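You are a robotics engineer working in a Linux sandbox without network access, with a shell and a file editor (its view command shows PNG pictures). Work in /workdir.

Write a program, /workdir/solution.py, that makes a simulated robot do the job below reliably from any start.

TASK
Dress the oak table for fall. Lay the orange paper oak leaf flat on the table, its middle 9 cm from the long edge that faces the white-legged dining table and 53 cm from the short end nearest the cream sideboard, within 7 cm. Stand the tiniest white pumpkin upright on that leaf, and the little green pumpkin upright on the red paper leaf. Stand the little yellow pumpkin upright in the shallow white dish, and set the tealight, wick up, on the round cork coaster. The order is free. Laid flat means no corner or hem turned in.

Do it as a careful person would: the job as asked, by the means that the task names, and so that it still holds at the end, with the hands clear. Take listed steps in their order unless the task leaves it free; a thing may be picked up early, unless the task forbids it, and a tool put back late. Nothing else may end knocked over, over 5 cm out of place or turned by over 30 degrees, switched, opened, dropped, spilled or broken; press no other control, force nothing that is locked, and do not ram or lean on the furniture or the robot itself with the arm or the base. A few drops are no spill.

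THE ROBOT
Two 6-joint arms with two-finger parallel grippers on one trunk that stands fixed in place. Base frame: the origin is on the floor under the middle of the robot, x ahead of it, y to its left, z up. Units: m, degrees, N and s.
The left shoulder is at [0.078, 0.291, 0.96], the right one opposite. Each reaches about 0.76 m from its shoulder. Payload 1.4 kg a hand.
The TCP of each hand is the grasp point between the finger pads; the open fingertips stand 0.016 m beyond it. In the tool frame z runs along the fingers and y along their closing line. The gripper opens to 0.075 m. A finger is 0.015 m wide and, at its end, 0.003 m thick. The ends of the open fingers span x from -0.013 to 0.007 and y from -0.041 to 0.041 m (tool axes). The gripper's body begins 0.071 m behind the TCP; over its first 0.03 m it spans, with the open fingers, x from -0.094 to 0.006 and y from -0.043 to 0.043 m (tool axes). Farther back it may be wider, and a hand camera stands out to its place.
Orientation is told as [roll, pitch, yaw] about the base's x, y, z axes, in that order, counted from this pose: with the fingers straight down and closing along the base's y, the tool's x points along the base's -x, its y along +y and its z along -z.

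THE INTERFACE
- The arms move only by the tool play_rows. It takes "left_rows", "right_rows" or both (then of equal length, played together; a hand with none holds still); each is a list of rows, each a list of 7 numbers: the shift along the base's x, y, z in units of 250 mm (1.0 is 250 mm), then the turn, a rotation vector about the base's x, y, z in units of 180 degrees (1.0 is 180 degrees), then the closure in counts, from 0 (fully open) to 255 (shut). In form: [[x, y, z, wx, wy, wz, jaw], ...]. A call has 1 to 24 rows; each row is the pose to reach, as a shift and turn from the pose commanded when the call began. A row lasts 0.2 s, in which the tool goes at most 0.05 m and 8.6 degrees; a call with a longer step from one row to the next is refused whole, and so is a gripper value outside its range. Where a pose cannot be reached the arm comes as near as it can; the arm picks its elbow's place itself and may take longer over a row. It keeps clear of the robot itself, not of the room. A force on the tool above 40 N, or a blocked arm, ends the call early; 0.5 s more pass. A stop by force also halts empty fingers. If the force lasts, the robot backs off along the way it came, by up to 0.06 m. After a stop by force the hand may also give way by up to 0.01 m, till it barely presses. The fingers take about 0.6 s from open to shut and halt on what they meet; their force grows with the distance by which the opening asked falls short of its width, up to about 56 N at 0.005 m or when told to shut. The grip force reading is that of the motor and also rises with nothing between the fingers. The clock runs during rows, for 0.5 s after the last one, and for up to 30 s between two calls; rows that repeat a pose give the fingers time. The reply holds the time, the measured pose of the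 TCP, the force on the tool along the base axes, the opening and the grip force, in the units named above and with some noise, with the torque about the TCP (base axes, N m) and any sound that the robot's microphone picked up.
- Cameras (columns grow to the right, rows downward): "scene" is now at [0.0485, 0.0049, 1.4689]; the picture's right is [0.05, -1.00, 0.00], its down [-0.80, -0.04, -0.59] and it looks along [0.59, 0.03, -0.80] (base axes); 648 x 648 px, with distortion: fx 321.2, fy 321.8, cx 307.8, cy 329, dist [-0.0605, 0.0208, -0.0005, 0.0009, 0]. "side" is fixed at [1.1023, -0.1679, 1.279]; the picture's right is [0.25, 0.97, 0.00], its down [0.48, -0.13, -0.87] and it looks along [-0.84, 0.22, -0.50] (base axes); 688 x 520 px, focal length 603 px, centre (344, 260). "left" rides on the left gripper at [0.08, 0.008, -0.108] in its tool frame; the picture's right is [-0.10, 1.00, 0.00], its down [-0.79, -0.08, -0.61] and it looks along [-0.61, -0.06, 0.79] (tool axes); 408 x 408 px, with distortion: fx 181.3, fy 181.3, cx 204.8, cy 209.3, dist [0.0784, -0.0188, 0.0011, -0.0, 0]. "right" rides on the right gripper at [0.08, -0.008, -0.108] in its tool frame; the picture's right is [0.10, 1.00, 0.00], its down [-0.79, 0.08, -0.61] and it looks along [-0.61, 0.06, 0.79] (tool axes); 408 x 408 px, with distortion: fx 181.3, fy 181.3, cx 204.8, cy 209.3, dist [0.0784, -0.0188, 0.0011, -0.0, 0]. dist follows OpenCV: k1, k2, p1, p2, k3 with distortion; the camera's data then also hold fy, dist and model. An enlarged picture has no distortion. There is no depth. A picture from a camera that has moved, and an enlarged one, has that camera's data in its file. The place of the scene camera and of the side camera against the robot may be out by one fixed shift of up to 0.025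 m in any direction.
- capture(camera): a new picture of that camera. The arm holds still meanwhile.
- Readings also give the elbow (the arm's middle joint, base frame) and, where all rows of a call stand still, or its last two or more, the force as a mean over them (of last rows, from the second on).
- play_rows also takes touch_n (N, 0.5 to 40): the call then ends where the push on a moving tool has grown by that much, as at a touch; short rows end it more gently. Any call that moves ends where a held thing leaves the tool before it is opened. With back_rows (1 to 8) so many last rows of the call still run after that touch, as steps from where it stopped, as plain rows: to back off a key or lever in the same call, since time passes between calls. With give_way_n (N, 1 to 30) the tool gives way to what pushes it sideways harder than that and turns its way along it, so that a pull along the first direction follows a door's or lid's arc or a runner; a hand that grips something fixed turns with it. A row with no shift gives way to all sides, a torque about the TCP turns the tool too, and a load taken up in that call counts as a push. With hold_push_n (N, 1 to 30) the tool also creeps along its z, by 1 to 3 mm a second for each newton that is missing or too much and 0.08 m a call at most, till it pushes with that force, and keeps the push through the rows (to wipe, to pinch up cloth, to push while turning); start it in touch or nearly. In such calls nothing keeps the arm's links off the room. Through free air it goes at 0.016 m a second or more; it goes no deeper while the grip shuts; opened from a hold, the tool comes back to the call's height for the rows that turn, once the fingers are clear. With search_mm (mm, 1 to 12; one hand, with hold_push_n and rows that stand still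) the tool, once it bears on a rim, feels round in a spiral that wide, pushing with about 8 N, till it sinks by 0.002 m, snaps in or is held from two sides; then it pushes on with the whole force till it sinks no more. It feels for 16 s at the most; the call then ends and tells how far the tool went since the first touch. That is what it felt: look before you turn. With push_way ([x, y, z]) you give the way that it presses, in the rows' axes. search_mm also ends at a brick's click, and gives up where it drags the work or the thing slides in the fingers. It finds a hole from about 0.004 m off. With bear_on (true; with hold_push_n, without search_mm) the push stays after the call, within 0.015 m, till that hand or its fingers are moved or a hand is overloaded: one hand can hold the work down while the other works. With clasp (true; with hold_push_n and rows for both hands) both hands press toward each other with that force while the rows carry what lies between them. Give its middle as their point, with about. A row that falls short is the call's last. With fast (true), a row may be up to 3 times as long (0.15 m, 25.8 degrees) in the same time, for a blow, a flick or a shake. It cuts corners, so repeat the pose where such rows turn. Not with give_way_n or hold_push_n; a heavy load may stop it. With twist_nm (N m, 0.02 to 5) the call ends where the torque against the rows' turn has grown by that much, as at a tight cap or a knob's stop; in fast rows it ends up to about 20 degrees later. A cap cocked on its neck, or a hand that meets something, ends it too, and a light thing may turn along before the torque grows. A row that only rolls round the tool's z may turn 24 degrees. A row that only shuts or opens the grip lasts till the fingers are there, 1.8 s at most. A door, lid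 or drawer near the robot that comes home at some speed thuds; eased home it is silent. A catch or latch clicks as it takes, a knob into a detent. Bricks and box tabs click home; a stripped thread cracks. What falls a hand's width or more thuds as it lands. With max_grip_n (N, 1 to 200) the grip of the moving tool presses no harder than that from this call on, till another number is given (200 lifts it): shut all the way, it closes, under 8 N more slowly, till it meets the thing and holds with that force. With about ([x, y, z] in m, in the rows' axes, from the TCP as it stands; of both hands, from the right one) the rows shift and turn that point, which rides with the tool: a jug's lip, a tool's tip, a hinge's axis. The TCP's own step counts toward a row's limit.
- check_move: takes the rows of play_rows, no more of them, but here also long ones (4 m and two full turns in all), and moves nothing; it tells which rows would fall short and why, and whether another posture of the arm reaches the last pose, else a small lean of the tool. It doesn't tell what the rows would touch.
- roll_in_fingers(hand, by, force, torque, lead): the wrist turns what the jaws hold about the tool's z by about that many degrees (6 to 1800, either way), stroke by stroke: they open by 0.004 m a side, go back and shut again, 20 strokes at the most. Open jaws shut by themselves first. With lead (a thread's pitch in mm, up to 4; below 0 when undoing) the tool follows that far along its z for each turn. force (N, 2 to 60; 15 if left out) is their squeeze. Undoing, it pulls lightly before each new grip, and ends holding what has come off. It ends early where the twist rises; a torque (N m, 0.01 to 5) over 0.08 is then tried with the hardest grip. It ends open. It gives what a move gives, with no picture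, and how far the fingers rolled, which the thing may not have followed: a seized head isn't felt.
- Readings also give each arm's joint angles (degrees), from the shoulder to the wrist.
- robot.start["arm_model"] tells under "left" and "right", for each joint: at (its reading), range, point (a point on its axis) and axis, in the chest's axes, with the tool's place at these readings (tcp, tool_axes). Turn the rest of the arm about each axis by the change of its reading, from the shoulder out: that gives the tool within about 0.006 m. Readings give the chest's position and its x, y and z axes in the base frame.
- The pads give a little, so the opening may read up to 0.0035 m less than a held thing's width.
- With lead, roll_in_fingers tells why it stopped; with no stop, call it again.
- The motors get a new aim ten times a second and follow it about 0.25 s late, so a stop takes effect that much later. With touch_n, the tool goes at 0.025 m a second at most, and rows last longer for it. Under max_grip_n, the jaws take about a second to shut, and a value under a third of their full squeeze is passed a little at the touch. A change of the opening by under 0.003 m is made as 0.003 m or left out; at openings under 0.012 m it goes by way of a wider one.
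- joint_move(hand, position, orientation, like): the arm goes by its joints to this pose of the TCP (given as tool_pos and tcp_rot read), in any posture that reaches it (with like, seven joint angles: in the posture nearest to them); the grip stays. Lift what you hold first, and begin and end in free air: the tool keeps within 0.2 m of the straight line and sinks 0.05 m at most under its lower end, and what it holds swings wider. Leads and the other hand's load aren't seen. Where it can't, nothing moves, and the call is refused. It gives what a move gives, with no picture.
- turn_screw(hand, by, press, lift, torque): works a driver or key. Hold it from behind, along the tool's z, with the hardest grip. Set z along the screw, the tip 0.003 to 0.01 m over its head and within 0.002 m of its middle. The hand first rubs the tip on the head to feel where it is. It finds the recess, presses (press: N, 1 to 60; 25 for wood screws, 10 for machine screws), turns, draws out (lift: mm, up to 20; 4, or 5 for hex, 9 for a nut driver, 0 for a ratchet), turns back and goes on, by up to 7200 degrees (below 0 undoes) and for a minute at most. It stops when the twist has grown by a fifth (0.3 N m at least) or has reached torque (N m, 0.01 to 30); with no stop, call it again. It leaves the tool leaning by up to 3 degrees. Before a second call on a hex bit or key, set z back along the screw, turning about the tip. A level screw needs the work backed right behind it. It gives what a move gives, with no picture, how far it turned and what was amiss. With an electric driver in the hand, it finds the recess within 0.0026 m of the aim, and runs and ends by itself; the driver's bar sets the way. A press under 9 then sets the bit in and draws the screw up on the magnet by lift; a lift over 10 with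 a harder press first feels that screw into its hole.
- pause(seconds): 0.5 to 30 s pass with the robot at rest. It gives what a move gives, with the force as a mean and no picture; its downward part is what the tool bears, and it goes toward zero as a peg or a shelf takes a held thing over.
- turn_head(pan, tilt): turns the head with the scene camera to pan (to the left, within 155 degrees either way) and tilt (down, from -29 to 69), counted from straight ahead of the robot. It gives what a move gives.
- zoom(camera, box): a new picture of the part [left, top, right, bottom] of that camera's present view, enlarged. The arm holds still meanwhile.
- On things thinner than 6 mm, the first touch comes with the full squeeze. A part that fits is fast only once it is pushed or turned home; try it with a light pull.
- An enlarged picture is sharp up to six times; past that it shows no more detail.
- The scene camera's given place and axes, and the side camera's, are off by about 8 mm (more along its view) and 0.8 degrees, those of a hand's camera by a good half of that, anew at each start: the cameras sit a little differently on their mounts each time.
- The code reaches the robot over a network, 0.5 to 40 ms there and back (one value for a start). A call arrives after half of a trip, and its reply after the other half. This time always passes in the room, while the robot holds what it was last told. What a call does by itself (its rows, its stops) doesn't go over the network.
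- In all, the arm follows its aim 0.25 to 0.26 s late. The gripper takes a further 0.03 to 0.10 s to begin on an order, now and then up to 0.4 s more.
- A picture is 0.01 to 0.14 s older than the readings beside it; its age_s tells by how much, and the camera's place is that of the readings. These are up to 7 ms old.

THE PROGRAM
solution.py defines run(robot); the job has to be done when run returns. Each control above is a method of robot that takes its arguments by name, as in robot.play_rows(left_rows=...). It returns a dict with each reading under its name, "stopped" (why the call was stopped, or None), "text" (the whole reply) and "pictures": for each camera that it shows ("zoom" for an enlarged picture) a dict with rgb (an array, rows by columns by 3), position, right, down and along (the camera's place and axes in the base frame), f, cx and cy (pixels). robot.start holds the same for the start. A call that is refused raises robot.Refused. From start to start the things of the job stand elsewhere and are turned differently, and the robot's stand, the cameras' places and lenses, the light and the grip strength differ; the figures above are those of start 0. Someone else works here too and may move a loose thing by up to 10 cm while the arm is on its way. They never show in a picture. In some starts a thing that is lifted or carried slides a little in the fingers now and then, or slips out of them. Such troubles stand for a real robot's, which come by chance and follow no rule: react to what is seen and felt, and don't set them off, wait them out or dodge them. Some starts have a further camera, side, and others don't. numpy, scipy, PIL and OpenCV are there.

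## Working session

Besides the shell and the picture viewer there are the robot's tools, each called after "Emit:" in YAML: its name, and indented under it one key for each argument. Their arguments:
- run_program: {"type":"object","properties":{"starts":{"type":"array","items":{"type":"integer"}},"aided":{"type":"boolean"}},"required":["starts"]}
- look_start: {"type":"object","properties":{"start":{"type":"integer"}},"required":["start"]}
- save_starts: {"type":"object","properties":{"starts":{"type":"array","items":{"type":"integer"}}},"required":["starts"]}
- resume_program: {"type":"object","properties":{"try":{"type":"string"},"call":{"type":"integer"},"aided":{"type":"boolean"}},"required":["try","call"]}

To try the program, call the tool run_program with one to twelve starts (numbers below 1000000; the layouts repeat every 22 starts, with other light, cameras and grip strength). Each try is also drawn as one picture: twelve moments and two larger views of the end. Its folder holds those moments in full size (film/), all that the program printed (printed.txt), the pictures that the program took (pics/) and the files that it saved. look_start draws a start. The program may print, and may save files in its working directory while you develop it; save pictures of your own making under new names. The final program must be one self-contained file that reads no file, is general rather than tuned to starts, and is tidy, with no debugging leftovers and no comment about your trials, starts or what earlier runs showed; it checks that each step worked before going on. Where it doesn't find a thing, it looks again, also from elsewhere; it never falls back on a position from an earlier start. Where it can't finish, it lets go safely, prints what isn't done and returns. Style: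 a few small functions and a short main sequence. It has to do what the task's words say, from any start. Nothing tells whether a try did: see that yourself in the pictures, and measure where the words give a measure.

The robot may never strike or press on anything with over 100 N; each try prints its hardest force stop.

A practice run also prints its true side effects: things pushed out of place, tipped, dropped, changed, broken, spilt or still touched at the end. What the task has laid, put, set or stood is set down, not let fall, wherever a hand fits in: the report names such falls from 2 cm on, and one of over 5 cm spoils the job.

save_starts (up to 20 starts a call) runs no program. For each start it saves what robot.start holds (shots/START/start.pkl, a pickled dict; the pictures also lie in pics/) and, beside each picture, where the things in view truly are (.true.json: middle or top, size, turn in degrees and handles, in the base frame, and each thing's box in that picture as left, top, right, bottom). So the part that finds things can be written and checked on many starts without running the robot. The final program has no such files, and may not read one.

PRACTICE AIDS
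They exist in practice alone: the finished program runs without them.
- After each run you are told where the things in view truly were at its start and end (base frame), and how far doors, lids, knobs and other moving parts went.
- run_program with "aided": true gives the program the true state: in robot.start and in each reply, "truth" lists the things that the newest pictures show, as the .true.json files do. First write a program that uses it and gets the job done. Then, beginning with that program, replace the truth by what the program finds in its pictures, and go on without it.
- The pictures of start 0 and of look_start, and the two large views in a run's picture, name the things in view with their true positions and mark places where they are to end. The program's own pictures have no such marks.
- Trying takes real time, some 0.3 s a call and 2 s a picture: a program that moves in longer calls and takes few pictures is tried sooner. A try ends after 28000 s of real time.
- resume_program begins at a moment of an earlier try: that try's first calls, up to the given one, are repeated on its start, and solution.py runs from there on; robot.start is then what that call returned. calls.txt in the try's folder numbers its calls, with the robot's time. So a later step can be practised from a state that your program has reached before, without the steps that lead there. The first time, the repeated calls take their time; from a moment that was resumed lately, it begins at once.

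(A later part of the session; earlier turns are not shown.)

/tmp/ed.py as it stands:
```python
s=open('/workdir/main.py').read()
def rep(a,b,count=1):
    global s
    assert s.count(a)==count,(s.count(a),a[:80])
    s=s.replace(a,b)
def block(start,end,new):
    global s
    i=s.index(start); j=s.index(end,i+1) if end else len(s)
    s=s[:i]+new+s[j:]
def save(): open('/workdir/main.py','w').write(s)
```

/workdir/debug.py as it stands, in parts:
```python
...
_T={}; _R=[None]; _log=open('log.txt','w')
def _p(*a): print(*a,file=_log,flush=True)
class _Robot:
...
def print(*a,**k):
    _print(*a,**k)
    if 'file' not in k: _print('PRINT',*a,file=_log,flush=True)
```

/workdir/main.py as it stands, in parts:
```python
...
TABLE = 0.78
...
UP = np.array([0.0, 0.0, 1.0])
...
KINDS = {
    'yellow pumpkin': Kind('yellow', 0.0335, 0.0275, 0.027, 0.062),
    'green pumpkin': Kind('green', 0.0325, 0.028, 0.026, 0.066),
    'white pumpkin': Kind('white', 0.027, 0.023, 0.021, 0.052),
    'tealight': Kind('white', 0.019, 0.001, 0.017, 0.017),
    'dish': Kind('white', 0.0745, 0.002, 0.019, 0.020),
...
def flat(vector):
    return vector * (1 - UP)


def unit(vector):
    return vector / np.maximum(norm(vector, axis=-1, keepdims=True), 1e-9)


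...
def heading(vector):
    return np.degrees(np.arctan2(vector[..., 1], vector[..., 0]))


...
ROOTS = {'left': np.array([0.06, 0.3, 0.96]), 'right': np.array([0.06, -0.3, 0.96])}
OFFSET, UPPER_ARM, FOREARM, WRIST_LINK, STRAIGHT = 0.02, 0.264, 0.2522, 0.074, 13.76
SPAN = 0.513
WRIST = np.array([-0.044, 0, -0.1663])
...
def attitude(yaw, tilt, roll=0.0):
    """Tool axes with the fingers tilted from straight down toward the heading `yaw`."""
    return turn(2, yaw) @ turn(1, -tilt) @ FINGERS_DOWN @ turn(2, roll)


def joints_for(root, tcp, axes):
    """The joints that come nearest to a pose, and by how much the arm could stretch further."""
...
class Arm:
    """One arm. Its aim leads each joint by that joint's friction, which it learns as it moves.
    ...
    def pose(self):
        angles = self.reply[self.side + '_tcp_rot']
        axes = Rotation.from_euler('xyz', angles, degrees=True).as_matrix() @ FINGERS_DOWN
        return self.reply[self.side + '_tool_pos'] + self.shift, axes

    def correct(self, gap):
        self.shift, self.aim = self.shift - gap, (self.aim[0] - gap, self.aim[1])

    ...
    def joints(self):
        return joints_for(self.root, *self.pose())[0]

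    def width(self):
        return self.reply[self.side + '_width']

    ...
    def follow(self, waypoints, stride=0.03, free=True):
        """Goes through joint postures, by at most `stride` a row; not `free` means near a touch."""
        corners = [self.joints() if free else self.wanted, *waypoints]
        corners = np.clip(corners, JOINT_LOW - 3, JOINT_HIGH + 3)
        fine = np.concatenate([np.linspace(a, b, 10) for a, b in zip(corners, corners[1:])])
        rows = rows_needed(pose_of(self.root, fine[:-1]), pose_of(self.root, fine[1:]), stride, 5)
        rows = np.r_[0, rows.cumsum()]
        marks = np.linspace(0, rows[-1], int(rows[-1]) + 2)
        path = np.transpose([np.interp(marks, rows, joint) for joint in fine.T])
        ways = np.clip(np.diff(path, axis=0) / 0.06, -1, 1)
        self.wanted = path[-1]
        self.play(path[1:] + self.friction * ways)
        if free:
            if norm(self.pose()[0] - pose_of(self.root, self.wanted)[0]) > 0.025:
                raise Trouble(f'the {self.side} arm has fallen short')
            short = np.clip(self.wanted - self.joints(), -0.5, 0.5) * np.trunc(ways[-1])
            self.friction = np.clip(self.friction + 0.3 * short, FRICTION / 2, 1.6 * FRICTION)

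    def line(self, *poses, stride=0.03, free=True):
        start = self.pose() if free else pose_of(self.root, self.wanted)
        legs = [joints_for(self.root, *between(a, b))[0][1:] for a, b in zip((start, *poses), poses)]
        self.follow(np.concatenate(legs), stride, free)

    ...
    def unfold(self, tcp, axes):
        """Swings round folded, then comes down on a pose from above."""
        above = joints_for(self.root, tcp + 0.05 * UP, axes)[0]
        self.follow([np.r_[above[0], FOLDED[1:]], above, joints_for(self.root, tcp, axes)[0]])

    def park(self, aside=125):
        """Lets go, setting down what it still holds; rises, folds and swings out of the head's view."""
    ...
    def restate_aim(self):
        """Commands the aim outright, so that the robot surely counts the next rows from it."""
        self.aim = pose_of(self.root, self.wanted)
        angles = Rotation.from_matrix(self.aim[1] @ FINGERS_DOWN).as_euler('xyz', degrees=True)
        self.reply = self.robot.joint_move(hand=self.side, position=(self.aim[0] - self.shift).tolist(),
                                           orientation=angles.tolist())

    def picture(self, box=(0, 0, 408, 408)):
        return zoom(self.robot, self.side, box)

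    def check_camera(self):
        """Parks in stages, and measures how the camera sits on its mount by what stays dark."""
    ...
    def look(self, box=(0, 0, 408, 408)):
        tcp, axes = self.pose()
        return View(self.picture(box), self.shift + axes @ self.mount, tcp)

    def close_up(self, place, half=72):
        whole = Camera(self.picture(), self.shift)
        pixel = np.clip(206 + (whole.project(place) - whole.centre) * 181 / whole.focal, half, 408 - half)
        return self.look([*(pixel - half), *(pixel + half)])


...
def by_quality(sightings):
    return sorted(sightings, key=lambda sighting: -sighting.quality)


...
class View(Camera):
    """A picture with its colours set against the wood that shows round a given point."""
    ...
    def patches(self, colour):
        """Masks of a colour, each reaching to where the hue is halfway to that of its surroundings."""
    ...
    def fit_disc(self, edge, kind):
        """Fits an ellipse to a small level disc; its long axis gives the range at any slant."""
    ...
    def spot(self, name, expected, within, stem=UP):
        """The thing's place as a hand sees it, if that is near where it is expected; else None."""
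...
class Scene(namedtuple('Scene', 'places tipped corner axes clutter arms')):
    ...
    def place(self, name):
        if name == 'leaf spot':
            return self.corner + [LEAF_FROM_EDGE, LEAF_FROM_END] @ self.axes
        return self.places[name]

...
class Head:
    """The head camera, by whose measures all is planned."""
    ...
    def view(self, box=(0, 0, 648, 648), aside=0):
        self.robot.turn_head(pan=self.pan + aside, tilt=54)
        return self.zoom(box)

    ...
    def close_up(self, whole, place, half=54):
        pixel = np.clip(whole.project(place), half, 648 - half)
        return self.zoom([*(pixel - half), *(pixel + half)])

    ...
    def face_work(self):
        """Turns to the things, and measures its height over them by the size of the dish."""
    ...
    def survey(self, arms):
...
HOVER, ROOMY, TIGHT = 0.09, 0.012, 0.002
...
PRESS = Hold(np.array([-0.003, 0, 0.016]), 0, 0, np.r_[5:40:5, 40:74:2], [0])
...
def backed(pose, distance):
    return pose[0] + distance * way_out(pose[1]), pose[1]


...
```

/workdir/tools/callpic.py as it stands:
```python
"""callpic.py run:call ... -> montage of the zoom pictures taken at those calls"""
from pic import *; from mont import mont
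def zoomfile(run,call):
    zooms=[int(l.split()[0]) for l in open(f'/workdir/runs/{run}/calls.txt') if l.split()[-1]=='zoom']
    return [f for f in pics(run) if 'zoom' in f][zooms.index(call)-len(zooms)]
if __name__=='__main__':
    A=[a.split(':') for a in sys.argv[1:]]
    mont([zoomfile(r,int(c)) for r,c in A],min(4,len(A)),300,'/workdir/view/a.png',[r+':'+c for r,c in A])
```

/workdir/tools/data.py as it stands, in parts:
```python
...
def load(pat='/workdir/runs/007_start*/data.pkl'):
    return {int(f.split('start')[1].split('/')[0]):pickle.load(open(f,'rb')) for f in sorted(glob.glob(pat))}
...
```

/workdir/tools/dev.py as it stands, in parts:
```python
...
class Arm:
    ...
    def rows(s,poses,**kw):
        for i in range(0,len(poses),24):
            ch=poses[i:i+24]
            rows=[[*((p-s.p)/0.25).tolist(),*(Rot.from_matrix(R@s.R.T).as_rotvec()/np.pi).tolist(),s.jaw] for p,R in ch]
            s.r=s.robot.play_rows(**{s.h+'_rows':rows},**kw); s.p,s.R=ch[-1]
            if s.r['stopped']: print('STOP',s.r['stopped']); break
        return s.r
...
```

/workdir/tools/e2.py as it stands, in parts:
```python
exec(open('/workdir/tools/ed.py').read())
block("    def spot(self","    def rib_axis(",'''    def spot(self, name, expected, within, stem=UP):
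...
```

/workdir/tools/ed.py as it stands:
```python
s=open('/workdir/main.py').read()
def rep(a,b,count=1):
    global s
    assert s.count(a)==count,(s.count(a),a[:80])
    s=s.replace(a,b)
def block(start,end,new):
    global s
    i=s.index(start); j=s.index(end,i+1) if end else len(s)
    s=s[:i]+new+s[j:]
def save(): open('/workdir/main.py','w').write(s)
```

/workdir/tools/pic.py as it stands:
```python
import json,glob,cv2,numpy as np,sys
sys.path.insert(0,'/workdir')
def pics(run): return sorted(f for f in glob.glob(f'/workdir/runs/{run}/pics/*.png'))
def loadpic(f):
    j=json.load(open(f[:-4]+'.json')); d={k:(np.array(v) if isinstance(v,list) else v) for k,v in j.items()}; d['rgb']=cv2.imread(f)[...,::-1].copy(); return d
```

View /workdir/view/a.png

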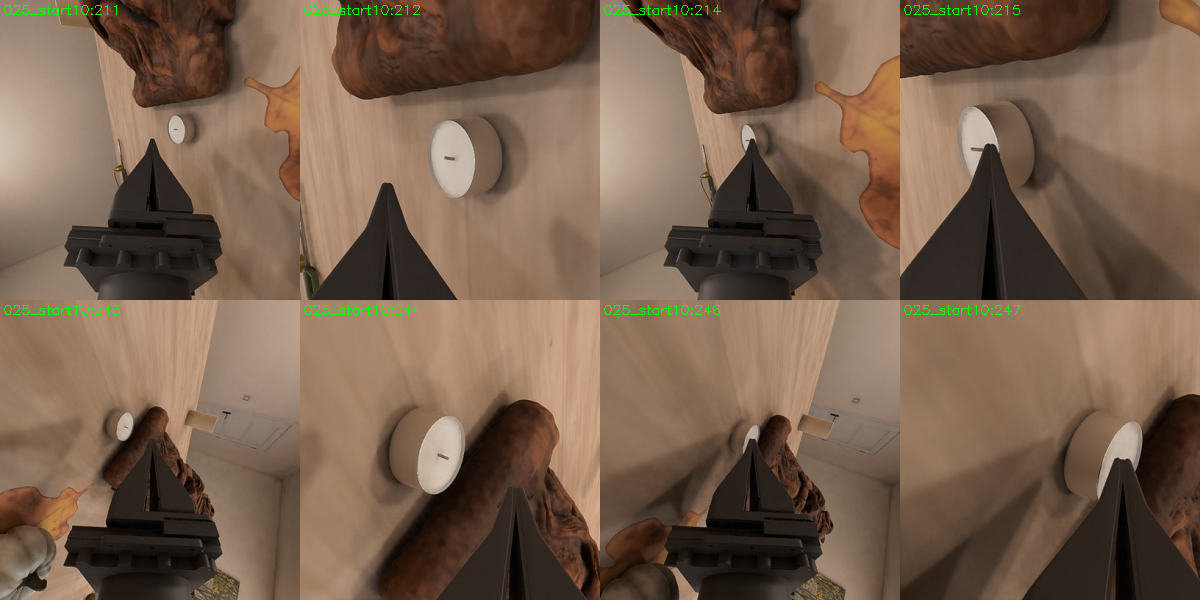

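```bash
cd /workdir && cat > exp_sag.py <<'EOF'


def run(robot):
    global SPAN
    SPAN=.516
    robot=_R[0]=_Robot(robot)
    head,arms=Head(robot),[Arm(robot,s) for s in ROOTS]; arm=arms[1]
    arms[0].park(); arm.check_camera(); arm.picture(); head.view()
    T=_T['tealight'][0].copy(); T[2]=TABLE+.017
    for tilt,roll,h in ((66,-90,.07),(52,0,.07)):
        axes=attitude(heading(T-arm.root),tilt,roll); out=unit(flat(axes[:,2])); top=T+h*UP-axes@PRESS.point
        for _ in range(5): top=top+(joints_for(arm.root,top,axes)[1])*out
        arm.opening=0
        arm.unfold(top-.05*out,axes)
        for back in (50,35,25,18,12,8,5,3,1.5,.5,1.5,3,5,8,12,18,25,35):
            arm.line((top-back/1000*out,axes),stride=.008)
            v=arm.close_up(T); f=by_quality([v.fit_disc(e,KINDS['tealight']) for e in map(v.open_edge,v.patches('white')) if len(e)>40]); f=[x for x in f if norm(x.place-T)<.08]
            _p('RES',tilt,back,'seen',((f[0].place-T)*1000).round() if f else None,'joints',arm.reply['right_joint angles'],'mine',arm.joints().round(1).tolist())
        arm.park()
EOF
cat main.py debug.py exp_sag.py > solution.py
```

```text
(no output)
```

Emit:
resume_program:
  try: "016_start10"
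  call: 180
  aided: true

```text
start 10: the program ran to its end; ended at 378 s after 138 calls; force stops 0; side effects: none; picture: runs/026_start10/film.png
truly, at the start (base frame, m): paper oak leaf middle [0.759, -0.229, 0.78], its own corners [[0.849, -0.201, 0.78], [0.698, -0.197, 0.78], [0.715, -0.276, 0.78], [0.819, -0.256, 0.78]], 100% lying open; table edge near the pumpkin candle top [0.629, -0.106, 0.78], turned -135.0 degrees; tiny white pumpkin middle [0.606, -0.025, 0.806], turned 36.0 degrees; tealight middle [0.774, -0.011, 0.788], turned -38.0 degrees; coaster top [0.679, 0.184, 0.786], turned -135.0 degrees; little green pumpkin middle [0.563, 0.16, 0.813], turned 131.0 degrees; red paper leaf middle [0.477, 0.322, 0.78], its own corners [[0.529, 0.402, 0.78], [0.411, 0.305, 0.78], [0.476, 0.257, 0.78], [0.541, 0.338, 0.78]], 100% lying open; little yellow pumpkin middle [0.335, 0.238, 0.811], turned 122.0 degrees; candle dish top [0.431, 0.106, 0.786], turned -135.0 degrees; white candle dish middle [0.431, 0.106, 0.79], turned -135.0 degrees; coaster middle [0.679, 0.184, 0.783], turned -135.0 degrees
truly, at the end (base frame, m): paper oak leaf middle [0.658, -0.119, 0.78], its own corners [[0.749, -0.092, 0.78], [0.598, -0.087, 0.78], [0.613, -0.166, 0.78], [0.718, -0.148, 0.78]], 100% lying open; table edge near the pumpkin candle top [0.629, -0.106, 0.78], turned -135.0 degrees; tiny white pumpkin middle [0.657, -0.117, 0.806], turned 15.0 degrees; tealight middle [0.774, -0.011, 0.788], turned -38.0 degrees; coaster top [0.679, 0.184, 0.786], turned -135.0 degrees; little green pumpkin middle [0.481, 0.322, 0.813], turned 156.0 degrees; red paper leaf middle [0.478, 0.322, 0.78], its own corners [[0.529, 0.402, 0.78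], [0.411, 0.305, 0.78], [0.476, 0.257, 0.78], [0.541, 0.338, 0.78]], 100% lying open; little yellow pumpkin middle [0.431, 0.105, 0.817], turned 177.0 degrees; candle dish top [0.431, 0.106, 0.786], turned -135.0 degrees
```

```bash
cd /workdir && grep RES runs/026_start10/log.txt | cut -c1-170
```

```text
RES 66 50 seen [-6.  1. 21.] joints [26.2, 63.8, 0.0, 64.7, -14.4, 93.8, -88.4] mine [26.2, 63.7, 64.7, -14.4, -3.8, -88.4]
RES 66 35 seen [-6. -0. 17.] joints [26.2, 67.6, 0.0, 56.5, -10.6, 93.8, -88.4] mine [26.1, 67.7, 56.5, -10.7, -3.8, -88.4]
RES 66 25 seen [-5.  0. 19.] joints [26.2, 71.0, 0.0, 50.0, -7.2, 93.8, -88.4] mine [26.2, 71.0, 50.0, -7.2, -3.8, -88.3]
RES 66 18 seen [-5. -1. 18.] joints [26.1, 74.0, 0.0, 43.9, -4.2, 93.8, -88.4] mine [26.0, 74.0, 43.8, -4.1, -3.7, -88.4]
RES 66 12 seen [-5. -1. 18.] joints [26.1, 75.6, 0.0, 40.5, -2.5, 93.8, -88.4] mine [26.1, 75.6, 40.6, -2.6, -3.8, -88.3]
RES 66 8 seen [-4. -1. 18.] joints [26.0, 78.3, 0.0, 35.1, 0.5, 93.5, -88.7] mine [26.0, 78.3, 35.2, 0.5, -3.5, -88.7]
RES 66 5 seen [-3. -1. 18.] joints [26.0, 80.0, 0.0, 32.0, 2.2, 93.6, -88.4] mine [26.0, 80.1, 31.9, 2.3, -3.6, -88.4]
RES 66 3 seen [ 0.  1. 22.] joints [26.0, 81.9, 0.0, 27.7, 4.5, 93.5, -88.4] mine [25.9, 82.0, 27.6, 4.6, -3.5, -88.4]
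RES 66 1.5 seen [ 1.  1. 19.] joints [26.0, 83.1, 0.0, 25.5, 5.7, 93.6, -88.5] mine [26.0, 83.1, 25.5, 5.6, -3.6, -88.5]
RES 66 0.5 seen [ 6.  4. 24.] joints [25.9, 84.8, 0.0, 21.2, 7.2, 93.5, -88.5] mine [25.9, 84.8, 21.4, 7.1, -3.5, -88.5]
RES 66 1.5 seen [ 1.  2. 12.] joints [26.0, 85.0, 0.0, 22.9, 7.3, 93.7, -88.5] mine [26.0, 85.0, 22.9, 7.3, -3.7, -88.5]
RES 66 3 seen [ 0.  1. 17.] joints [26.0, 83.1, 0.0, 25.4, 5.9, 93.6, -88.4] mine [25.9, 83.0, 25.7, 5.7, -3.5, -88.4]
RES 66 5 seen [-3. -1. 13.] joints [26.0, 80.9, 0.0, 29.7, 3.2, 93.6, -88.4] mine [26.0, 81.0, 29.5, 3.3, -3.7, -88.4]
RES 66 8 seen [-3. -0. 20.] joints [26.0, 78.9, 0.0, 34.1, 1.3, 93.6, -88.4] mine [26.0, 78.8, 34.1, 1.4, -3.5, -88.4]
RES 66 12 seen [-4.  0. 20.] joints [26.0, 76.7, 0.0, 38.8, -1.1, 93.6, -88.4] mine [26.0, 76.7, 38.8, -1.1, -3.6, -88.5]
RES 66 18 seen [-5.  0. 21.] joints [26.0, 73.9, 0.0, 44.5, -3.9, 93.6, -88.4] mine [26.0, 73.9, 44.4, -3.9, -3.6, -88.5]
RES 66 25 seen [-5.  1. 21.] joints [26.2, 71.2, 0.0, 49.8, -6.6, 93.7, -88.4] mine [26.2, 71.2, 49.6, -6.5, -3.6, -88.5]
RES 66 35 seen [-6. -0. 21.] joints [26.1, 67.8, 0.0, 56.8, -10.2, 93.7, -88.4] mine [26.1, 67.8, 56.8, -10.3, -3.7, -88.4]
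RES 52 50 seen [-4.  8. 21.] joints [22.0, 53.7, 0.0, 64.4, 10.0, 89.9, -0.1] mine [22.0, 53.7, 64.4, 10.1, 0.0, -0.0]
RES 52 35 seen [-5.  6. 18.] joints [21.9, 57.7, 0.0, 55.7, 14.4, 89.9, -0.1] mine [21.9, 57.7, 55.8, 14.3, 0.1, -0.1]
RES 52 25 seen [-9.  5. 20.] joints [22.0, 61.5, 0.0, 49.4, 17.5, 90.0, -0.1] mine [22.0, 61.4, 49.5, 17.4, 0.1, -0.0]
RES 52 18 seen [-4.  6. 18.] joints [22.0, 64.3, 0.0, 43.5, 20.4, 89.9, -0.1] mine [22.0, 64.3, 43.5, 20.4, 0.1, -0.1]
RES 52 12 seen [-6.  7. 18.] joints [22.0, 66.7, 0.0, 38.9, 22.8, 90.0, -0.1] mine [22.0, 66.7, 38.8, 22.8, 0.1, -0.1]
RES 52 8 seen [-4.  7. 18.] joints [22.0, 68.9, 0.0, 34.5, 24.5, 90.1, 0.2] mine [22.0, 69.0, 34.3, 24.6, -0.2, 0.2]
RES 52 5 seen [-2.  8. 19.] joints [22.0, 71.2, 0.0, 29.8, 27.0, 90.0, -0.1] mine [22.1, 71.1, 30.0, 26.9, -0.1, -0.0]
RES 52 3 seen [ 0.  9. 18.] joints [22.0, 72.1, 0.0, 28.2, 27.8, 90.0, 0.1] mine [22.0, 72.0, 28.2, 27.7, 0.0, 0.1]
RES 52 1.5 seen [ 0.  8. 24.] joints [22.0, 74.0, 0.0, 24.5, 29.6, 90.0, -0.2] mine [22.0, 74.0, 24.3, 29.7, 0.0, -0.2]
RES 52 0.5 seen [ 1.  8. 21.] joints [22.0, 76.0, 0.0, 21.1, 31.4, 90.0, 0.1] mine [22.0, 75.9, 21.3, 31.2, 0.0, 0.1]
RES 52 1.5 seen [ 7. 11. 21.] joints [22.0, 75.1, 0.0, 21.7, 31.0, 90.0, -0.1] mine [22.0, 74.9, 22.1, 30.8, 0.0, -0.1]
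RES 52 3 seen [ 1.  8. 18.] joints [22.1, 73.8, 0.0, 24.7, 29.7, 90.0, 0.4] mine [22.1, 73.9, 24.4, 29.9, -0.0, 0.4]
RES 52 5 seen [-2.  5. 18.] joints [22.0, 71.3, 0.0, 29.5, 27.1, 89.9, 0.0] mine [22.0, 71.2, 29.8, 26.9, 0.1, 0.0]
RES 52 8 seen [-3.  7. 19.] joints [22.1, 68.9, 0.0, 34.2, 24.7, 90.0, 0.1] mine [22.2, 68.9, 34.2, 24.7, -0.1, 0.1]
RES 52 12 seen [-3.  5. 20.] joints [22.0, 66.6, 0.0, 39.2, 22.4, 90.0, 0.0] mine [22.0, 66.7, 39.1, 22.5, -0.0, 0.0]
RES 52 18 seen [-6.  5. 21.] joints [22.1, 64.0, 0.0, 44.3, 20.0, 90.0, 0.0] mine [22.1, 64.0, 44.3, 19.9, -0.1, 0.1]
RES 52 25 seen [-7.  3. 22.] joints [22.0, 61.4, 0.0, 49.2, 17.6, 90.0, 0.0] mine [22.0, 61.3, 49.2, 17.7, 0.0, -0.0]
RES 52 35 seen [-6.  5. 21.] joints [22.1, 58.0, 0.0, 55.8, 14.4, 90.0, 0.0] mine [22.1, 57.9, 55.8, 14.3, -0.1, 0.1]
```

```bash
cd /workdir/tools && python3 - <<'EOF'
import sys,json; sys.path.insert(0,'/workdir')
from callpic import *
import numpy as np, main as M, cv2
np.set_printoptions(precision=1,suppress=True)
T=np.array([.774,-.011,.797])
for c in (209,212,215,220,223,241,244,247):
    f=zoomfile('025_start10',c); j=json.load(open(f.replace('.png','.json'))); j['rgb']=cv2.imread(f)[...,::-1]
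    v=M.View(j,0,T); fs=M.by_quality([v.fit_disc(e,M.KINDS['tealight']) for e in map(v.open_edge,v.patches('white')) if len(e)>40])
    print(c,np.array(j['position'])*1000,np.array(j['along'])*100,j.get('age_s'),[(round(q,2),(p-T)*1000) for q,p in fs[:1]])
EOF
python3 callpic.py 025_start10:220 025_start10:222 025_start10:223 025_start10:228 && echo ok
```

```text
209 [ 657.6 -159.2  936.1] [ 43.2  82.2 -37.2] 0.094 [(np.float64(0.93), array([-3.4,  5.6, 16.5]))]
212 [ 674.  -135.3  918.5] [ 42.6  82.6 -36.9] 0.073 [(np.float64(0.93), array([-4.6,  6.4, 15.7]))]
215 [ 694.9 -127.5  900.1] [ 44.3  82.1 -35.9] 0.096 [(np.float64(0.56), array([ 6.8, 10.3, 44.2]))]
220 [ 671.1 -136.9  922.9] [ 42.6  82.  -38.2] 0.083 [(np.float64(0.93), array([-4.1,  5.3, 18.2]))]
223 [ 693.2 -127.   925. ] [ 43.1  82.2 -37.4] 0.095 [(np.float64(0.88), array([ 6.3, 10.2, 45.1]))]
241 [600.2  10.  960.1] [ 91.6 -28.3 -28.3] 0.067 [(np.float64(0.89), array([ 0. ,  5.8, 22.5]))]
244 [608.4  20.5 907.3] [ 92.2 -27.6 -27.2] 0.083 [(np.float64(0.68), array([-3.7,  6. , 20.7]))]
247 [627.1  28.8 891.4] [ 92.8 -27.3 -25.3] 0.073 [(np.float64(0.38), array([-10.9,  11.2,  55.3]))]
ok
```

View /workdir/view/a.png

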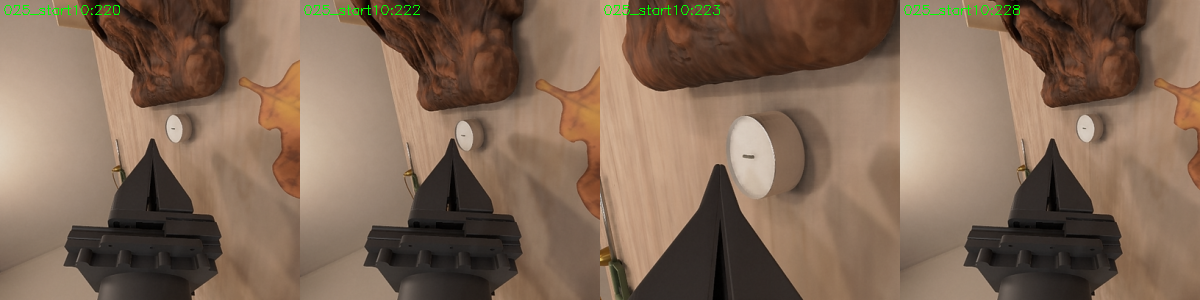

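```bash
cd /workdir && cat > exp_sag.py <<'EOF'


def run(robot):
    global SPAN
    SPAN=.516
    robot=_R[0]=_Robot(robot)
    head,arms=Head(robot),[Arm(robot,s) for s in ROOTS]; arm=arms[1]
    arms[0].park(); arm.check_camera(); arm.picture(); head.view()
    T=_T['tealight'][0].copy(); T[2]=TABLE+.017
    def see():
        v=arm.close_up(T); f=by_quality([v.fit_disc(e,KINDS['tealight']) for e in map(v.open_edge,v.patches('white')) if len(e)>40]); f=[x for x in f if norm(x.place-T)<.08]
        return ((f[0].place-T)*1000).round() if f else None,(arm.pose()[0]*1000).round(),arm.reply['right_joint angles'][1:5]
    for tilt,roll,h in ((66,-90,.07),):
        axes=attitude(heading(T-arm.root),tilt,roll); out=unit(flat(axes[:,2])); top=T+h*UP-axes@PRESS.point
        for _ in range(5): top=top+(joints_for(arm.root,top,axes)[1])*out
        arm.opening=0
        arm.unfold(top-.05*out,axes)
        for back in (25,1,25,3,25,5,25,8,25,-3):
            arm.line((top-back/1000*out,axes),stride=.012)
            _p('RES',tilt,back,*see())
            if back<20:
              for k in range(2):
                arm.reply=robot.pause(seconds=.7); _p('RES      pause',*see())
        arm.park()
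EOF
cat main.py debug.py exp_sag.py > solution.py
```

```text
(no output)
```

Emit:
resume_program:
  try: "016_start10"
  call: 180
  aided: true

```text
start 10: the program ran to its end; ended at 337 s after 83 calls; force stops 0; side effects: none; picture: runs/027_start10/film.png
truly, at the start (base frame, m): paper oak leaf middle [0.759, -0.229, 0.78], its own corners [[0.849, -0.201, 0.78], [0.698, -0.197, 0.78], [0.715, -0.276, 0.78], [0.819, -0.256, 0.78]], 100% lying open; table edge near the pumpkin candle top [0.629, -0.106, 0.78], turned -135.0 degrees; tiny white pumpkin middle [0.606, -0.025, 0.806], turned 36.0 degrees; tealight middle [0.774, -0.011, 0.788], turned -38.0 degrees; coaster top [0.679, 0.184, 0.786], turned -135.0 degrees; little green pumpkin middle [0.563, 0.16, 0.813], turned 131.0 degrees; red paper leaf middle [0.477, 0.322, 0.78], its own corners [[0.529, 0.402, 0.78], [0.411, 0.305, 0.78], [0.476, 0.257, 0.78], [0.541, 0.338, 0.78]], 100% lying open; little yellow pumpkin middle [0.335, 0.238, 0.811], turned 122.0 degrees; candle dish top [0.431, 0.106, 0.786], turned -135.0 degrees; white candle dish middle [0.431, 0.106, 0.79], turned -135.0 degrees; coaster middle [0.679, 0.184, 0.783], turned -135.0 degrees
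truly, at the end (base frame, m): paper oak leaf middle [0.658, -0.119, 0.78], its own corners [[0.749, -0.092, 0.78], [0.598, -0.087, 0.78], [0.613, -0.166, 0.78], [0.718, -0.148, 0.78]], 100% lying open; table edge near the pumpkin candle top [0.629, -0.106, 0.78], turned -135.0 degrees; tiny white pumpkin middle [0.657, -0.117, 0.806], turned 15.0 degrees; tealight middle [0.774, -0.011, 0.788], turned -38.0 degrees; coaster top [0.679, 0.184, 0.786], turned -135.0 degrees; little green pumpkin middle [0.481, 0.322, 0.813], turned 156.0 degrees; red paper leaf middle [0.478, 0.322, 0.78], its own corners [[0.529, 0.402, 0.78], [0.411, 0.305, 0.78], [0.476, 0.257, 0.78], [0.541, 0.338, 0.78]], 100% lying open; little yellow pumpkin middle [0.431, 0.105, 0.817], turned 177.0 degrees; candle dish top [0.431, 0.106, 0.786], turned -135.0 degrees
```

```bash
cd /workdir && grep RES runs/027_start10/log.txt | cut -c1-170
```

```text
RES 66 25 [-5. -0. 18.] [738. -30. 877.] [70.8, 0.0, 49.9, -7.0]
RES 66 1 [ 6.  5. 41.] [760. -19. 880.] [84.5, 0.0, 21.9, 6.7]
RES      pause [10.  7. 53.] [759. -20. 875.] [84.5, 0.0, 22.3, 7.3]
RES      pause [ 4.  4. 18.] [759. -20. 878.] [84.5, 0.0, 21.8, 7.3]
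RES 66 25 [-27.  -9. -24.] [736. -28. 866.] [72.1, 0.0, 48.7, -6.1]
RES 66 3 [-6. -2.  1.] [758. -20. 872.] [83.2, 0.0, 25.5, 5.2]
RES      pause [ 1.  2. 18.] [758. -20. 877.] [82.9, 0.0, 25.2, 5.8]
RES      pause [ 1.  2. 18.] [758. -20. 877.] [82.9, 0.0, 25.2, 5.8]
RES 66 25 [-21.  -6. -10.] [735. -28. 867.] [71.6, 0.0, 49.5, -6.1]
RES 66 5 [-3.  0. 17.] [755. -21. 872.] [80.5, 0.0, 31.1, 2.1]
RES      pause [-3.  0. 18.] [754. -22. 870.] [80.6, 0.0, 30.8, 2.9]
RES      pause [-3.  0. 19.] [754. -22. 870.] [80.6, 0.0, 30.8, 2.9]
RES 66 25 [-13.  -3.   4.] [738. -28. 876.] [71.2, 0.0, 49.1, -6.4]
RES 66 8 [-1.  1. 25.] [750. -24. 866.] [78.6, 0.0, 35.3, 1.0]
RES      pause [-4. -0. 19.] [752. -23. 870.] [78.7, 0.0, 34.8, 1.1]
RES      pause [-4. -0. 18.] [752. -24. 870.] [78.7, 0.0, 34.7, 1.1]
RES 66 25 [-6.  0. 16.] [738. -28. 881.] [70.7, 0.0, 49.7, -7.4]
RES 66 -3 [ 8.  5. 51.] [760. -20. 875.] [84.9, 0.0, 21.6, 7.1]
RES      pause [10.  6. 52.] [759. -20. 871.] [85.1, 0.0, 21.6, 7.6]
RES      pause [ 5.  3. 18.] [758. -21. 870.] [85.1, 0.0, 21.7, 7.5]
```

```bash
cd /workdir && cat > /tmp/e.py <<'EOF'
exec(open('/workdir/tools/ed.py').read())
rep("""        rows = np.r_[0, rows.cumsum()]
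""","""        rows = np.r_[0, np.maximum(rows, abs(np.diff(420 / (fine[:, 2] - STRAIGHT)))).cumsum()]
""")
rep('''"""Goes through joint postures, by at most `stride` a row; not `free` means near a touch."""''','''"""Goes through joint postures, by at most `stride` a row; not `free` means near a touch.

        The straighter the elbow, the slower it goes: there a quick hand strays from its readings.
        """''')
rep("SPAN = 0.513","SPAN = 0.514")
save()
EOF
python3 /tmp/e.py; sed -i '/global SPAN/d; /SPAN=.515/d' exp_rake.py; sed -i 's/^CONF=.*/CONF=[(66,-90,0,.003,.008,.004),(66,90,0,.003,.008,.004),(68,-90,0,.003,.004,.004),(68,-90,0,.003,.014,.004),(64,90,0,.003,.006,.004),(66,-70,0,.003,.008,.004),(62,-60,0,.003,.008,.004),(62,-90,0,.003,.008,.004)]/' exp_rake.py; cat main.py debug.py exp_rake.py > solution.py
```

```text
(no output)
```

Emit:
resume_program:
  try: "016_start10"
  call: 180
  aided: true

```text
start 10: the program ran to its end; ended at 804 s after 295 calls; force stops 0; side effects: none; picture: runs/028_start10/film.png
truly, at the start (base frame, m): paper oak leaf middle [0.759, -0.229, 0.78], its own corners [[0.849, -0.201, 0.78], [0.698, -0.197, 0.78], [0.715, -0.276, 0.78], [0.819, -0.256, 0.78]], 100% lying open; table edge near the pumpkin candle top [0.629, -0.106, 0.78], turned -135.0 degrees; tiny white pumpkin middle [0.606, -0.025, 0.806], turned 36.0 degrees; tealight middle [0.774, -0.011, 0.788], turned -38.0 degrees; coaster top [0.679, 0.184, 0.786], turned -135.0 degrees; little green pumpkin middle [0.563, 0.16, 0.813], turned 131.0 degrees; red paper leaf middle [0.477, 0.322, 0.78], its own corners [[0.529, 0.402, 0.78], [0.411, 0.305, 0.78], [0.476, 0.257, 0.78], [0.541, 0.338, 0.78]], 100% lying open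; little yellow pumpkin middle [0.335, 0.238, 0.811], turned 122.0 degrees; candle dish top [0.431, 0.106, 0.786], turned -135.0 degrees; white candle dish middle [0.431, 0.106, 0.79], turned -135.0 degrees; coaster middle [0.679, 0.184, 0.783], turned -135.0 degrees
truly, at the end (base frame, m): paper oak leaf middle [0.644, -0.125, 0.78], its own corners [[0.736, -0.1, 0.78], [0.585, -0.091, 0.78], [0.598, -0.17, 0.78], [0.703, -0.155, 0.78]], 100% lying open; table edge near the pumpkin candle top [0.629, -0.106, 0.78], turned -135.0 degrees; tiny white pumpkin middle [0.631, -0.125, 0.806], turned 18.0 degrees; tealight middle [0.768, -0.014, 0.788], turned -38.0 degrees; coaster top [0.679, 0.184, 0.786], turned -135.0 degrees; little green pumpkin middle [0.481, 0.322, 0.813], turned 156.0 degrees; red paper leaf middle [0.478, 0.322, 0.78], its own corners [[0.529, 0.402, 0.78], [0.411, 0.305, 0.78], [0.476, 0.257, 0.78], [0.541, 0.338, 0.78]], 100% lying open; little yellow pumpkin middle [0.431, 0.105, 0.817], turned 177.0 degrees; candle dish top [0.431, 0.106, 0.786], turned -135.0 degrees
```

```bash
cd /workdir && grep -E "RES|STOP" runs/028_start10/log.txt | cut -c1-170; grep spot runs/028_start10/log.txt | sed 's/.*array(\(\[[^]]*\]\)), .dz.*/\1/' | tr '\n' ' '
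```

```text
RES tilt 66 roll -90 swing 0 press 8 stride 4 over -2.7 z 0.6 -13.3 pulled 28.5 gain 0.0 side 0.0 dist 769 0
RES tilt 66 roll -90 swing 0 press 8 stride 4 over -1.7 z 0.4 -11.1 pulled 27.8 gain -0.9 side -0.4 dist 769 0
RES tilt 66 roll 90 swing 0 press 8 stride 4 over 0.2 z -5.5 -10.8 pulled 27.4 gain 0.9 side 0.4 dist 766 0
RES tilt 66 roll 90 swing 0 press 8 stride 4 over -1.2 z -2.7 -13.5 pulled 27.1 gain 0.0 side 0.0 dist 769 0
RES tilt 68 roll -90 swing 0 press 4 stride 4 over 2.9 z 1.1 -10.3 pulled 28.2 gain 0.0 side 0.0 dist 767 0
RES tilt 68 roll -90 swing 0 press 4 stride 4 over 2.0 z -0.4 -9.7 pulled 27.4 gain 1.3 side -0.5 dist 766 0
RES tilt 68 roll -90 swing 0 press 14 stride 4 over 5.5 z -0.0 2.0 pulled 23.3 gain 0.9 side 0.4 dist 764 0
RES tilt 68 roll -90 swing 0 press 14 stride 4 over 7.7 z 3.6 2.0 pulled 25.5 gain 1.3 side -0.5 dist 763 0
RES tilt 64 roll 90 swing 0 press 6 stride 4 over -2.2 z 1.8 -13.9 pulled 29.3 gain 0.0 side 0.0 dist 767 0
RES tilt 64 roll 90 swing 0 press 6 stride 4 over -1.6 z 0.3 -15.8 pulled 29.0 gain 3.2 side 0.2 dist 762 0
RES tilt 66 roll -70 swing 0 press 8 stride 4 over 0.8 z 3.5 -10.9 pulled 28.3 gain -0.9 side -0.4 dist 764 0
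RES tilt 66 roll -70 swing 0 press 8 stride 4 over 1.3 z 3.2 -11.0 pulled 29.3 gain 0.0 side 0.0 dist 764 0
RES tilt 62 roll -60 swing 0 press 8 stride 4 over -9.5 z -2.2 -11.0 pulled 27.9 gain 0.0 side 0.0 dist 761 0
RES tilt 62 roll -60 swing 0 press 8 stride 4 over -16.0 z -11.8 -10.4 pulled 25.1 gain 0.0 side 0.0 dist 766 0
RES tilt 62 roll -90 swing 0 press 8 stride 4 over -1.6 z -0.4 -10.2 pulled 29.4 gain 0.0 side 0.0 dist 764 0
RES tilt 62 roll -90 swing 0 press 8 stride 4 over -2.7 z -0.8 -9.5 pulled 28.4 gain 0.9 side 0.4 dist 763 0
[-0.8, 16.7, 19.2] [-1. ,  0.6, -0.8] [ 4.3, -0.2, -1.6] [-0.7, -0.1,  0.9] [-5.5,  3.5,  0.4] [-1.4,  2.3,  3.4] [ 2.3,  1.5, -1.7] [2.5, 0.4, 0. ] [-0.1, -7.5,  0.2] [-0.1, -3.2, -1. ] [ 2.1,  1.2, -1.5] [0.1, 0.4, 0. ] [-1.9,  1.3,  2.9] [-1.8,  0.4, -1.7] [ 2.4,  0.1, -1.3] [ 0.2, -0.7,  0.1] [-2.7,  6. ,  6.4] [-1.9,  0. , -2.9] [ 5.2,  2.3, -1.2] [-0.8, -1.2, -0.2] [ 0.4, -6.5,  0. ] [ 0.2, -3.9, -1.4] [ 3.3,  3.4, -1.7] [-0.9,  0.7,  0.4] [-2.9,  1. ,  0.5] [-0.1, -0.6, -0.7] [238 695s]   spot tealight None [ 4.4,  2.2, -0.4] [-4.7, -3.5,  3.2] [-0.1, -2.7, -1.3] [ 3.8,  2.3, -0.8] [-0.1,  0.2, -0.1] 
```

```bash
cd /workdir && cat > exp_rake.py <<'EOF'


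def run(robot):
    robot=_R[0]=_Robot(robot)
    head,arms=Head(robot),[Arm(robot,s) for s in ROOTS]; arm=arms[1]
    arms[0].park(); arm.check_camera(); head.face_work(); sc=head.survey(arms); place=sc.place('tealight'); T0=_T['tealight'][0].copy()
    def here(): return place+flat(_T['tealight'][0]-T0)
    for tilt,roll,w,over,press in CONF:
        axes=attitude(heading(here()-arm.root),tilt,roll); out=unit(flat(axes[:,2])); P=np.array([-.003,np.sign(axes[2,1])*w/2,.016])
        def top(): return here()-axes@P-(.019-over)*out
        arm.opening=w
        arm.unfold(*backed((top(),axes),HOVER))
        for back in (HOVER,.05):
            arm.line(backed((top(),axes),back),stride=.015)
            seen=arm.close_up(here()).spot('tealight',here(),.06)
            if seen is not None: arm.correct(seen-here())
        for k in range(2):
            arm.line((top()+.03*UP-.01*out,axes),stride=.012)
            seen=arm.close_up(here()).spot('tealight',here(),.03)
            if seen is not None: arm.correct(seen-here())
            far=top(); A=here(); z0=far[2]
            arm.line((far+.005*UP-.012*out,axes),(far+.005*UP,axes),stride=.004); arm.picture(); B=here()
            arm.line((far-press*UP,axes),stride=.004,free=False); p=arm.pose()[0]; arm.close_up(here())
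            arm.line((far-press*UP-.015*out,axes),stride=.003,free=False); q=arm.pose()[0]
            arm.line((far+.028*UP-.015*out,axes),stride=.012); arm.picture()
            _p(f'RES {robot.n} tilt {tilt} roll {roll} w {arm.width()*1000:.1f} press {press*1000:.0f} over {((p-far)@out+over)*1000:.1f} pushed {(B-A)@out*1000:.1f} z {(p[2]-z0)*1000:.1f} {(q[2]-z0)*1000:.1f} pulled {(p-q)@out*1000:.1f} gain {(A-here())@out*1000:.1f} side {np.cross(out,here()-A)[2]*1000:.1f} dist {norm(flat(here()-arm.root))*1000:.0f}',_T['tealight'][1])
        arm.line(backed(arm.pose(),HOVER),stride=.012)
        arm.park()
CONF=[(62,-90,.014,.005,.006),(62,-90,.014,.008,.006),(60,-90,.016,.007,.004),(60,90,.014,.007,.008)]
EOF
cat main.py debug.py exp_rake.py > solution.py
```

```text
(no output)
```

Emit:
resume_program:
  try: "016_start10"
  call: 180
  aided: true

```text
start 10: the program ran to its end; ended at 482 s after 167 calls; force stops 0; side effects: none; picture: runs/029_start10/film.png
truly, at the start (base frame, m): paper oak leaf middle [0.759, -0.229, 0.78], its own corners [[0.849, -0.201, 0.78], [0.698, -0.197, 0.78], [0.715, -0.276, 0.78], [0.819, -0.256, 0.78]], 100% lying open; table edge near the pumpkin candle top [0.629, -0.106, 0.78], turned -135.0 degrees; tiny white pumpkin middle [0.606, -0.025, 0.806], turned 36.0 degrees; tealight middle [0.774, -0.011, 0.788], turned -38.0 degrees; coaster top [0.679, 0.184, 0.786], turned -135.0 degrees; little green pumpkin middle [0.563, 0.16, 0.813], turned 131.0 degrees; red paper leaf middle [0.477, 0.322, 0.78], its own corners [[0.529, 0.402, 0.78], [0.411, 0.305, 0.78], [0.476, 0.257, 0.78], [0.541, 0.338, 0.78]], 100% lying open; little yellow pumpkin middle [0.335, 0.238, 0.811], turned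 122.0 degrees; candle dish top [0.431, 0.106, 0.786], turned -135.0 degrees; white candle dish middle [0.431, 0.106, 0.79], turned -135.0 degrees; coaster middle [0.679, 0.184, 0.783], turned -135.0 degrees
truly, at the end (base frame, m): paper oak leaf middle [0.648, -0.123, 0.78], its own corners [[0.737, -0.092, 0.78], [0.586, -0.094, 0.78], [0.605, -0.172, 0.78], [0.709, -0.148, 0.78]], 100% lying open; table edge near the pumpkin candle top [0.629, -0.106, 0.78], turned -135.0 degrees; tiny white pumpkin middle [0.641, -0.125, 0.806], turned 18.0 degrees; tealight middle [0.774, -0.011, 0.788], turned -38.0 degrees; coaster top [0.679, 0.184, 0.786], turned -135.0 degrees; little green pumpkin middle [0.481, 0.322, 0.813], turned 156.0 degrees; red paper leaf middle [0.478, 0.322, 0.78], its own corners [[0.529, 0.402, 0.78], [0.411, 0.305, 0.78], [0.476, 0.257, 0.78], [0.541, 0.338, 0.78]], 100% lying open; little yellow pumpkin middle [0.431, 0.105, 0.817], turned 177.0 degrees; candle dish top [0.431, 0.106, 0.786], turned -135.0 degrees
```

```bash
cd /workdir && grep -E "RES|STOP" runs/029_start10/log.txt | cut -c1-170; grep spot runs/029_start10/log.txt | sed 's/.*array(\(\[[^]]*\]\)), .dz.*/\1/' | tr '\n' ' '
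```

```text
RES 43 tilt 62 roll -90 w 13.8 press 6 over 5.9 pushed 0.0 z -2.8 -3.8 pulled 14.3 gain -1.3 side 0.6 dist 766 0
RES 54 tilt 62 roll -90 w 13.8 press 6 over 8.2 pushed 0.0 z 0.6 -2.7 pulled 16.5 gain 0.0 side 0.0 dist 766 0
RES 79 tilt 62 roll -90 w 13.8 press 6 over 9.9 pushed 0.0 z -0.5 -2.5 pulled 15.1 gain 1.3 side -0.5 dist 765 0
RES 90 tilt 62 roll -90 w 13.8 press 6 over 9.9 pushed 0.0 z -2.7 -2.8 pulled 15.9 gain 0.0 side 0.0 dist 764 0
RES 115 tilt 60 roll -90 w 16.7 press 4 over 8.5 pushed 0.0 z -1.0 -1.1 pulled 13.4 gain 0.0 side 0.0 dist 765 0
RES 126 tilt 60 roll -90 w 16.7 press 4 over 8.9 pushed 0.0 z -1.0 0.7 pulled 14.6 gain 0.0 side 0.0 dist 765 0
RES 151 tilt 60 roll 90 w 13.8 press 8 over 8.8 pushed 0.0 z -3.7 -6.4 pulled 16.2 gain 0.0 side 0.0 dist 764 0
RES 162 tilt 60 roll 90 w 13.8 press 8 over 9.3 pushed 0.0 z -2.0 -3.3 pulled 14.4 gain 0.0 side 0.0 dist 763 0
[-0.6, 18.4, 19.6] [-0.7, -0. , -0.4] [ 0.7, -3. , -0.5] [-0.5, -0.3, -0.6] [1.2, 2.2, 1.2] [-1.5, -0.7, -0.5] [ 0.5, -0.9, -0.9] [-0.1, -0.7,  0.4] [1.6, 2.6, 1.1] [-1.2, -0.6, -0.7] [-0.1, -1.2, -0.8] [ 0.1,  0.4, -1.5] [-1.4,  5.8,  8. ] [-1.6,  1.4, -3.5] [-1.3,  0.3, -0.3] [-0.8, -0.2, -3.5] 
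```

```bash
cd /workdir/tools && python3 callpic.py 029_start10:220 029_start10:231 029_start10:267 029_start10:303 029_start10:328 029_start10:339 && echo ok; grep -E "touch" ../runs/029_start10/log.txt | cut -c1-150 | head -8
```

```text
ok
[38 313s]    touch z 795.8 err [0.6 1.  3.2] dq [0.13, -0.0, -0.49, 0.2, -0.34, 0.03] F [-14.4, -6.8, 3.4] w 13.8
[41 315s]    touch z 794.8 err [1.3 1.2 2.2] dq [0.12, 0.25, -0.52, -0.32, -0.35, 0.0] F [8.8, 4.9, -2.4] w 13.8
[49 322s]    touch z 799.1 err [2.5 2.5 6.6] dq [0.07, 0.29, -1.4, 0.21, 0.09, 0.08] F [-0.6, -0.4, 0.7] w 13.8
[52 324s]    touch z 795.8 err [1.4 1.2 3.3] dq [-0.01, -0.05, -0.09, -0.58, 0.21, -0.07] F [10.0, 5.0, -2.7] w 13.8
[74 359s]    touch z 798.0 err [1.5 1.3 5.5] dq [0.09, -0.03, -0.61, -0.05, -0.21, 0.05] F [-3.7, -0.5, 2.5] w 13.8
[77 362s]    touch z 796.0 err [0.9 2.6 3.5] dq [0.2, 0.04, -0.09, -0.84, -0.18, -0.09] F [14.8, 7.6, -4.2] w 13.8
[85 368s]    touch z 795.8 err [1.6 1.1 3.3] dq [0.04, 0.15, -0.4, -0.55, -0.08, -0.02] F [-15.0, -6.7, 4.8] w 13.8
[88 370s]    touch z 795.7 err [0.7 0.9 3.2] dq [0.04, -0.23, 0.24, -0.61, 0.02, -0.06] F [11.8, 6.1, -3.8] w 13.8
```

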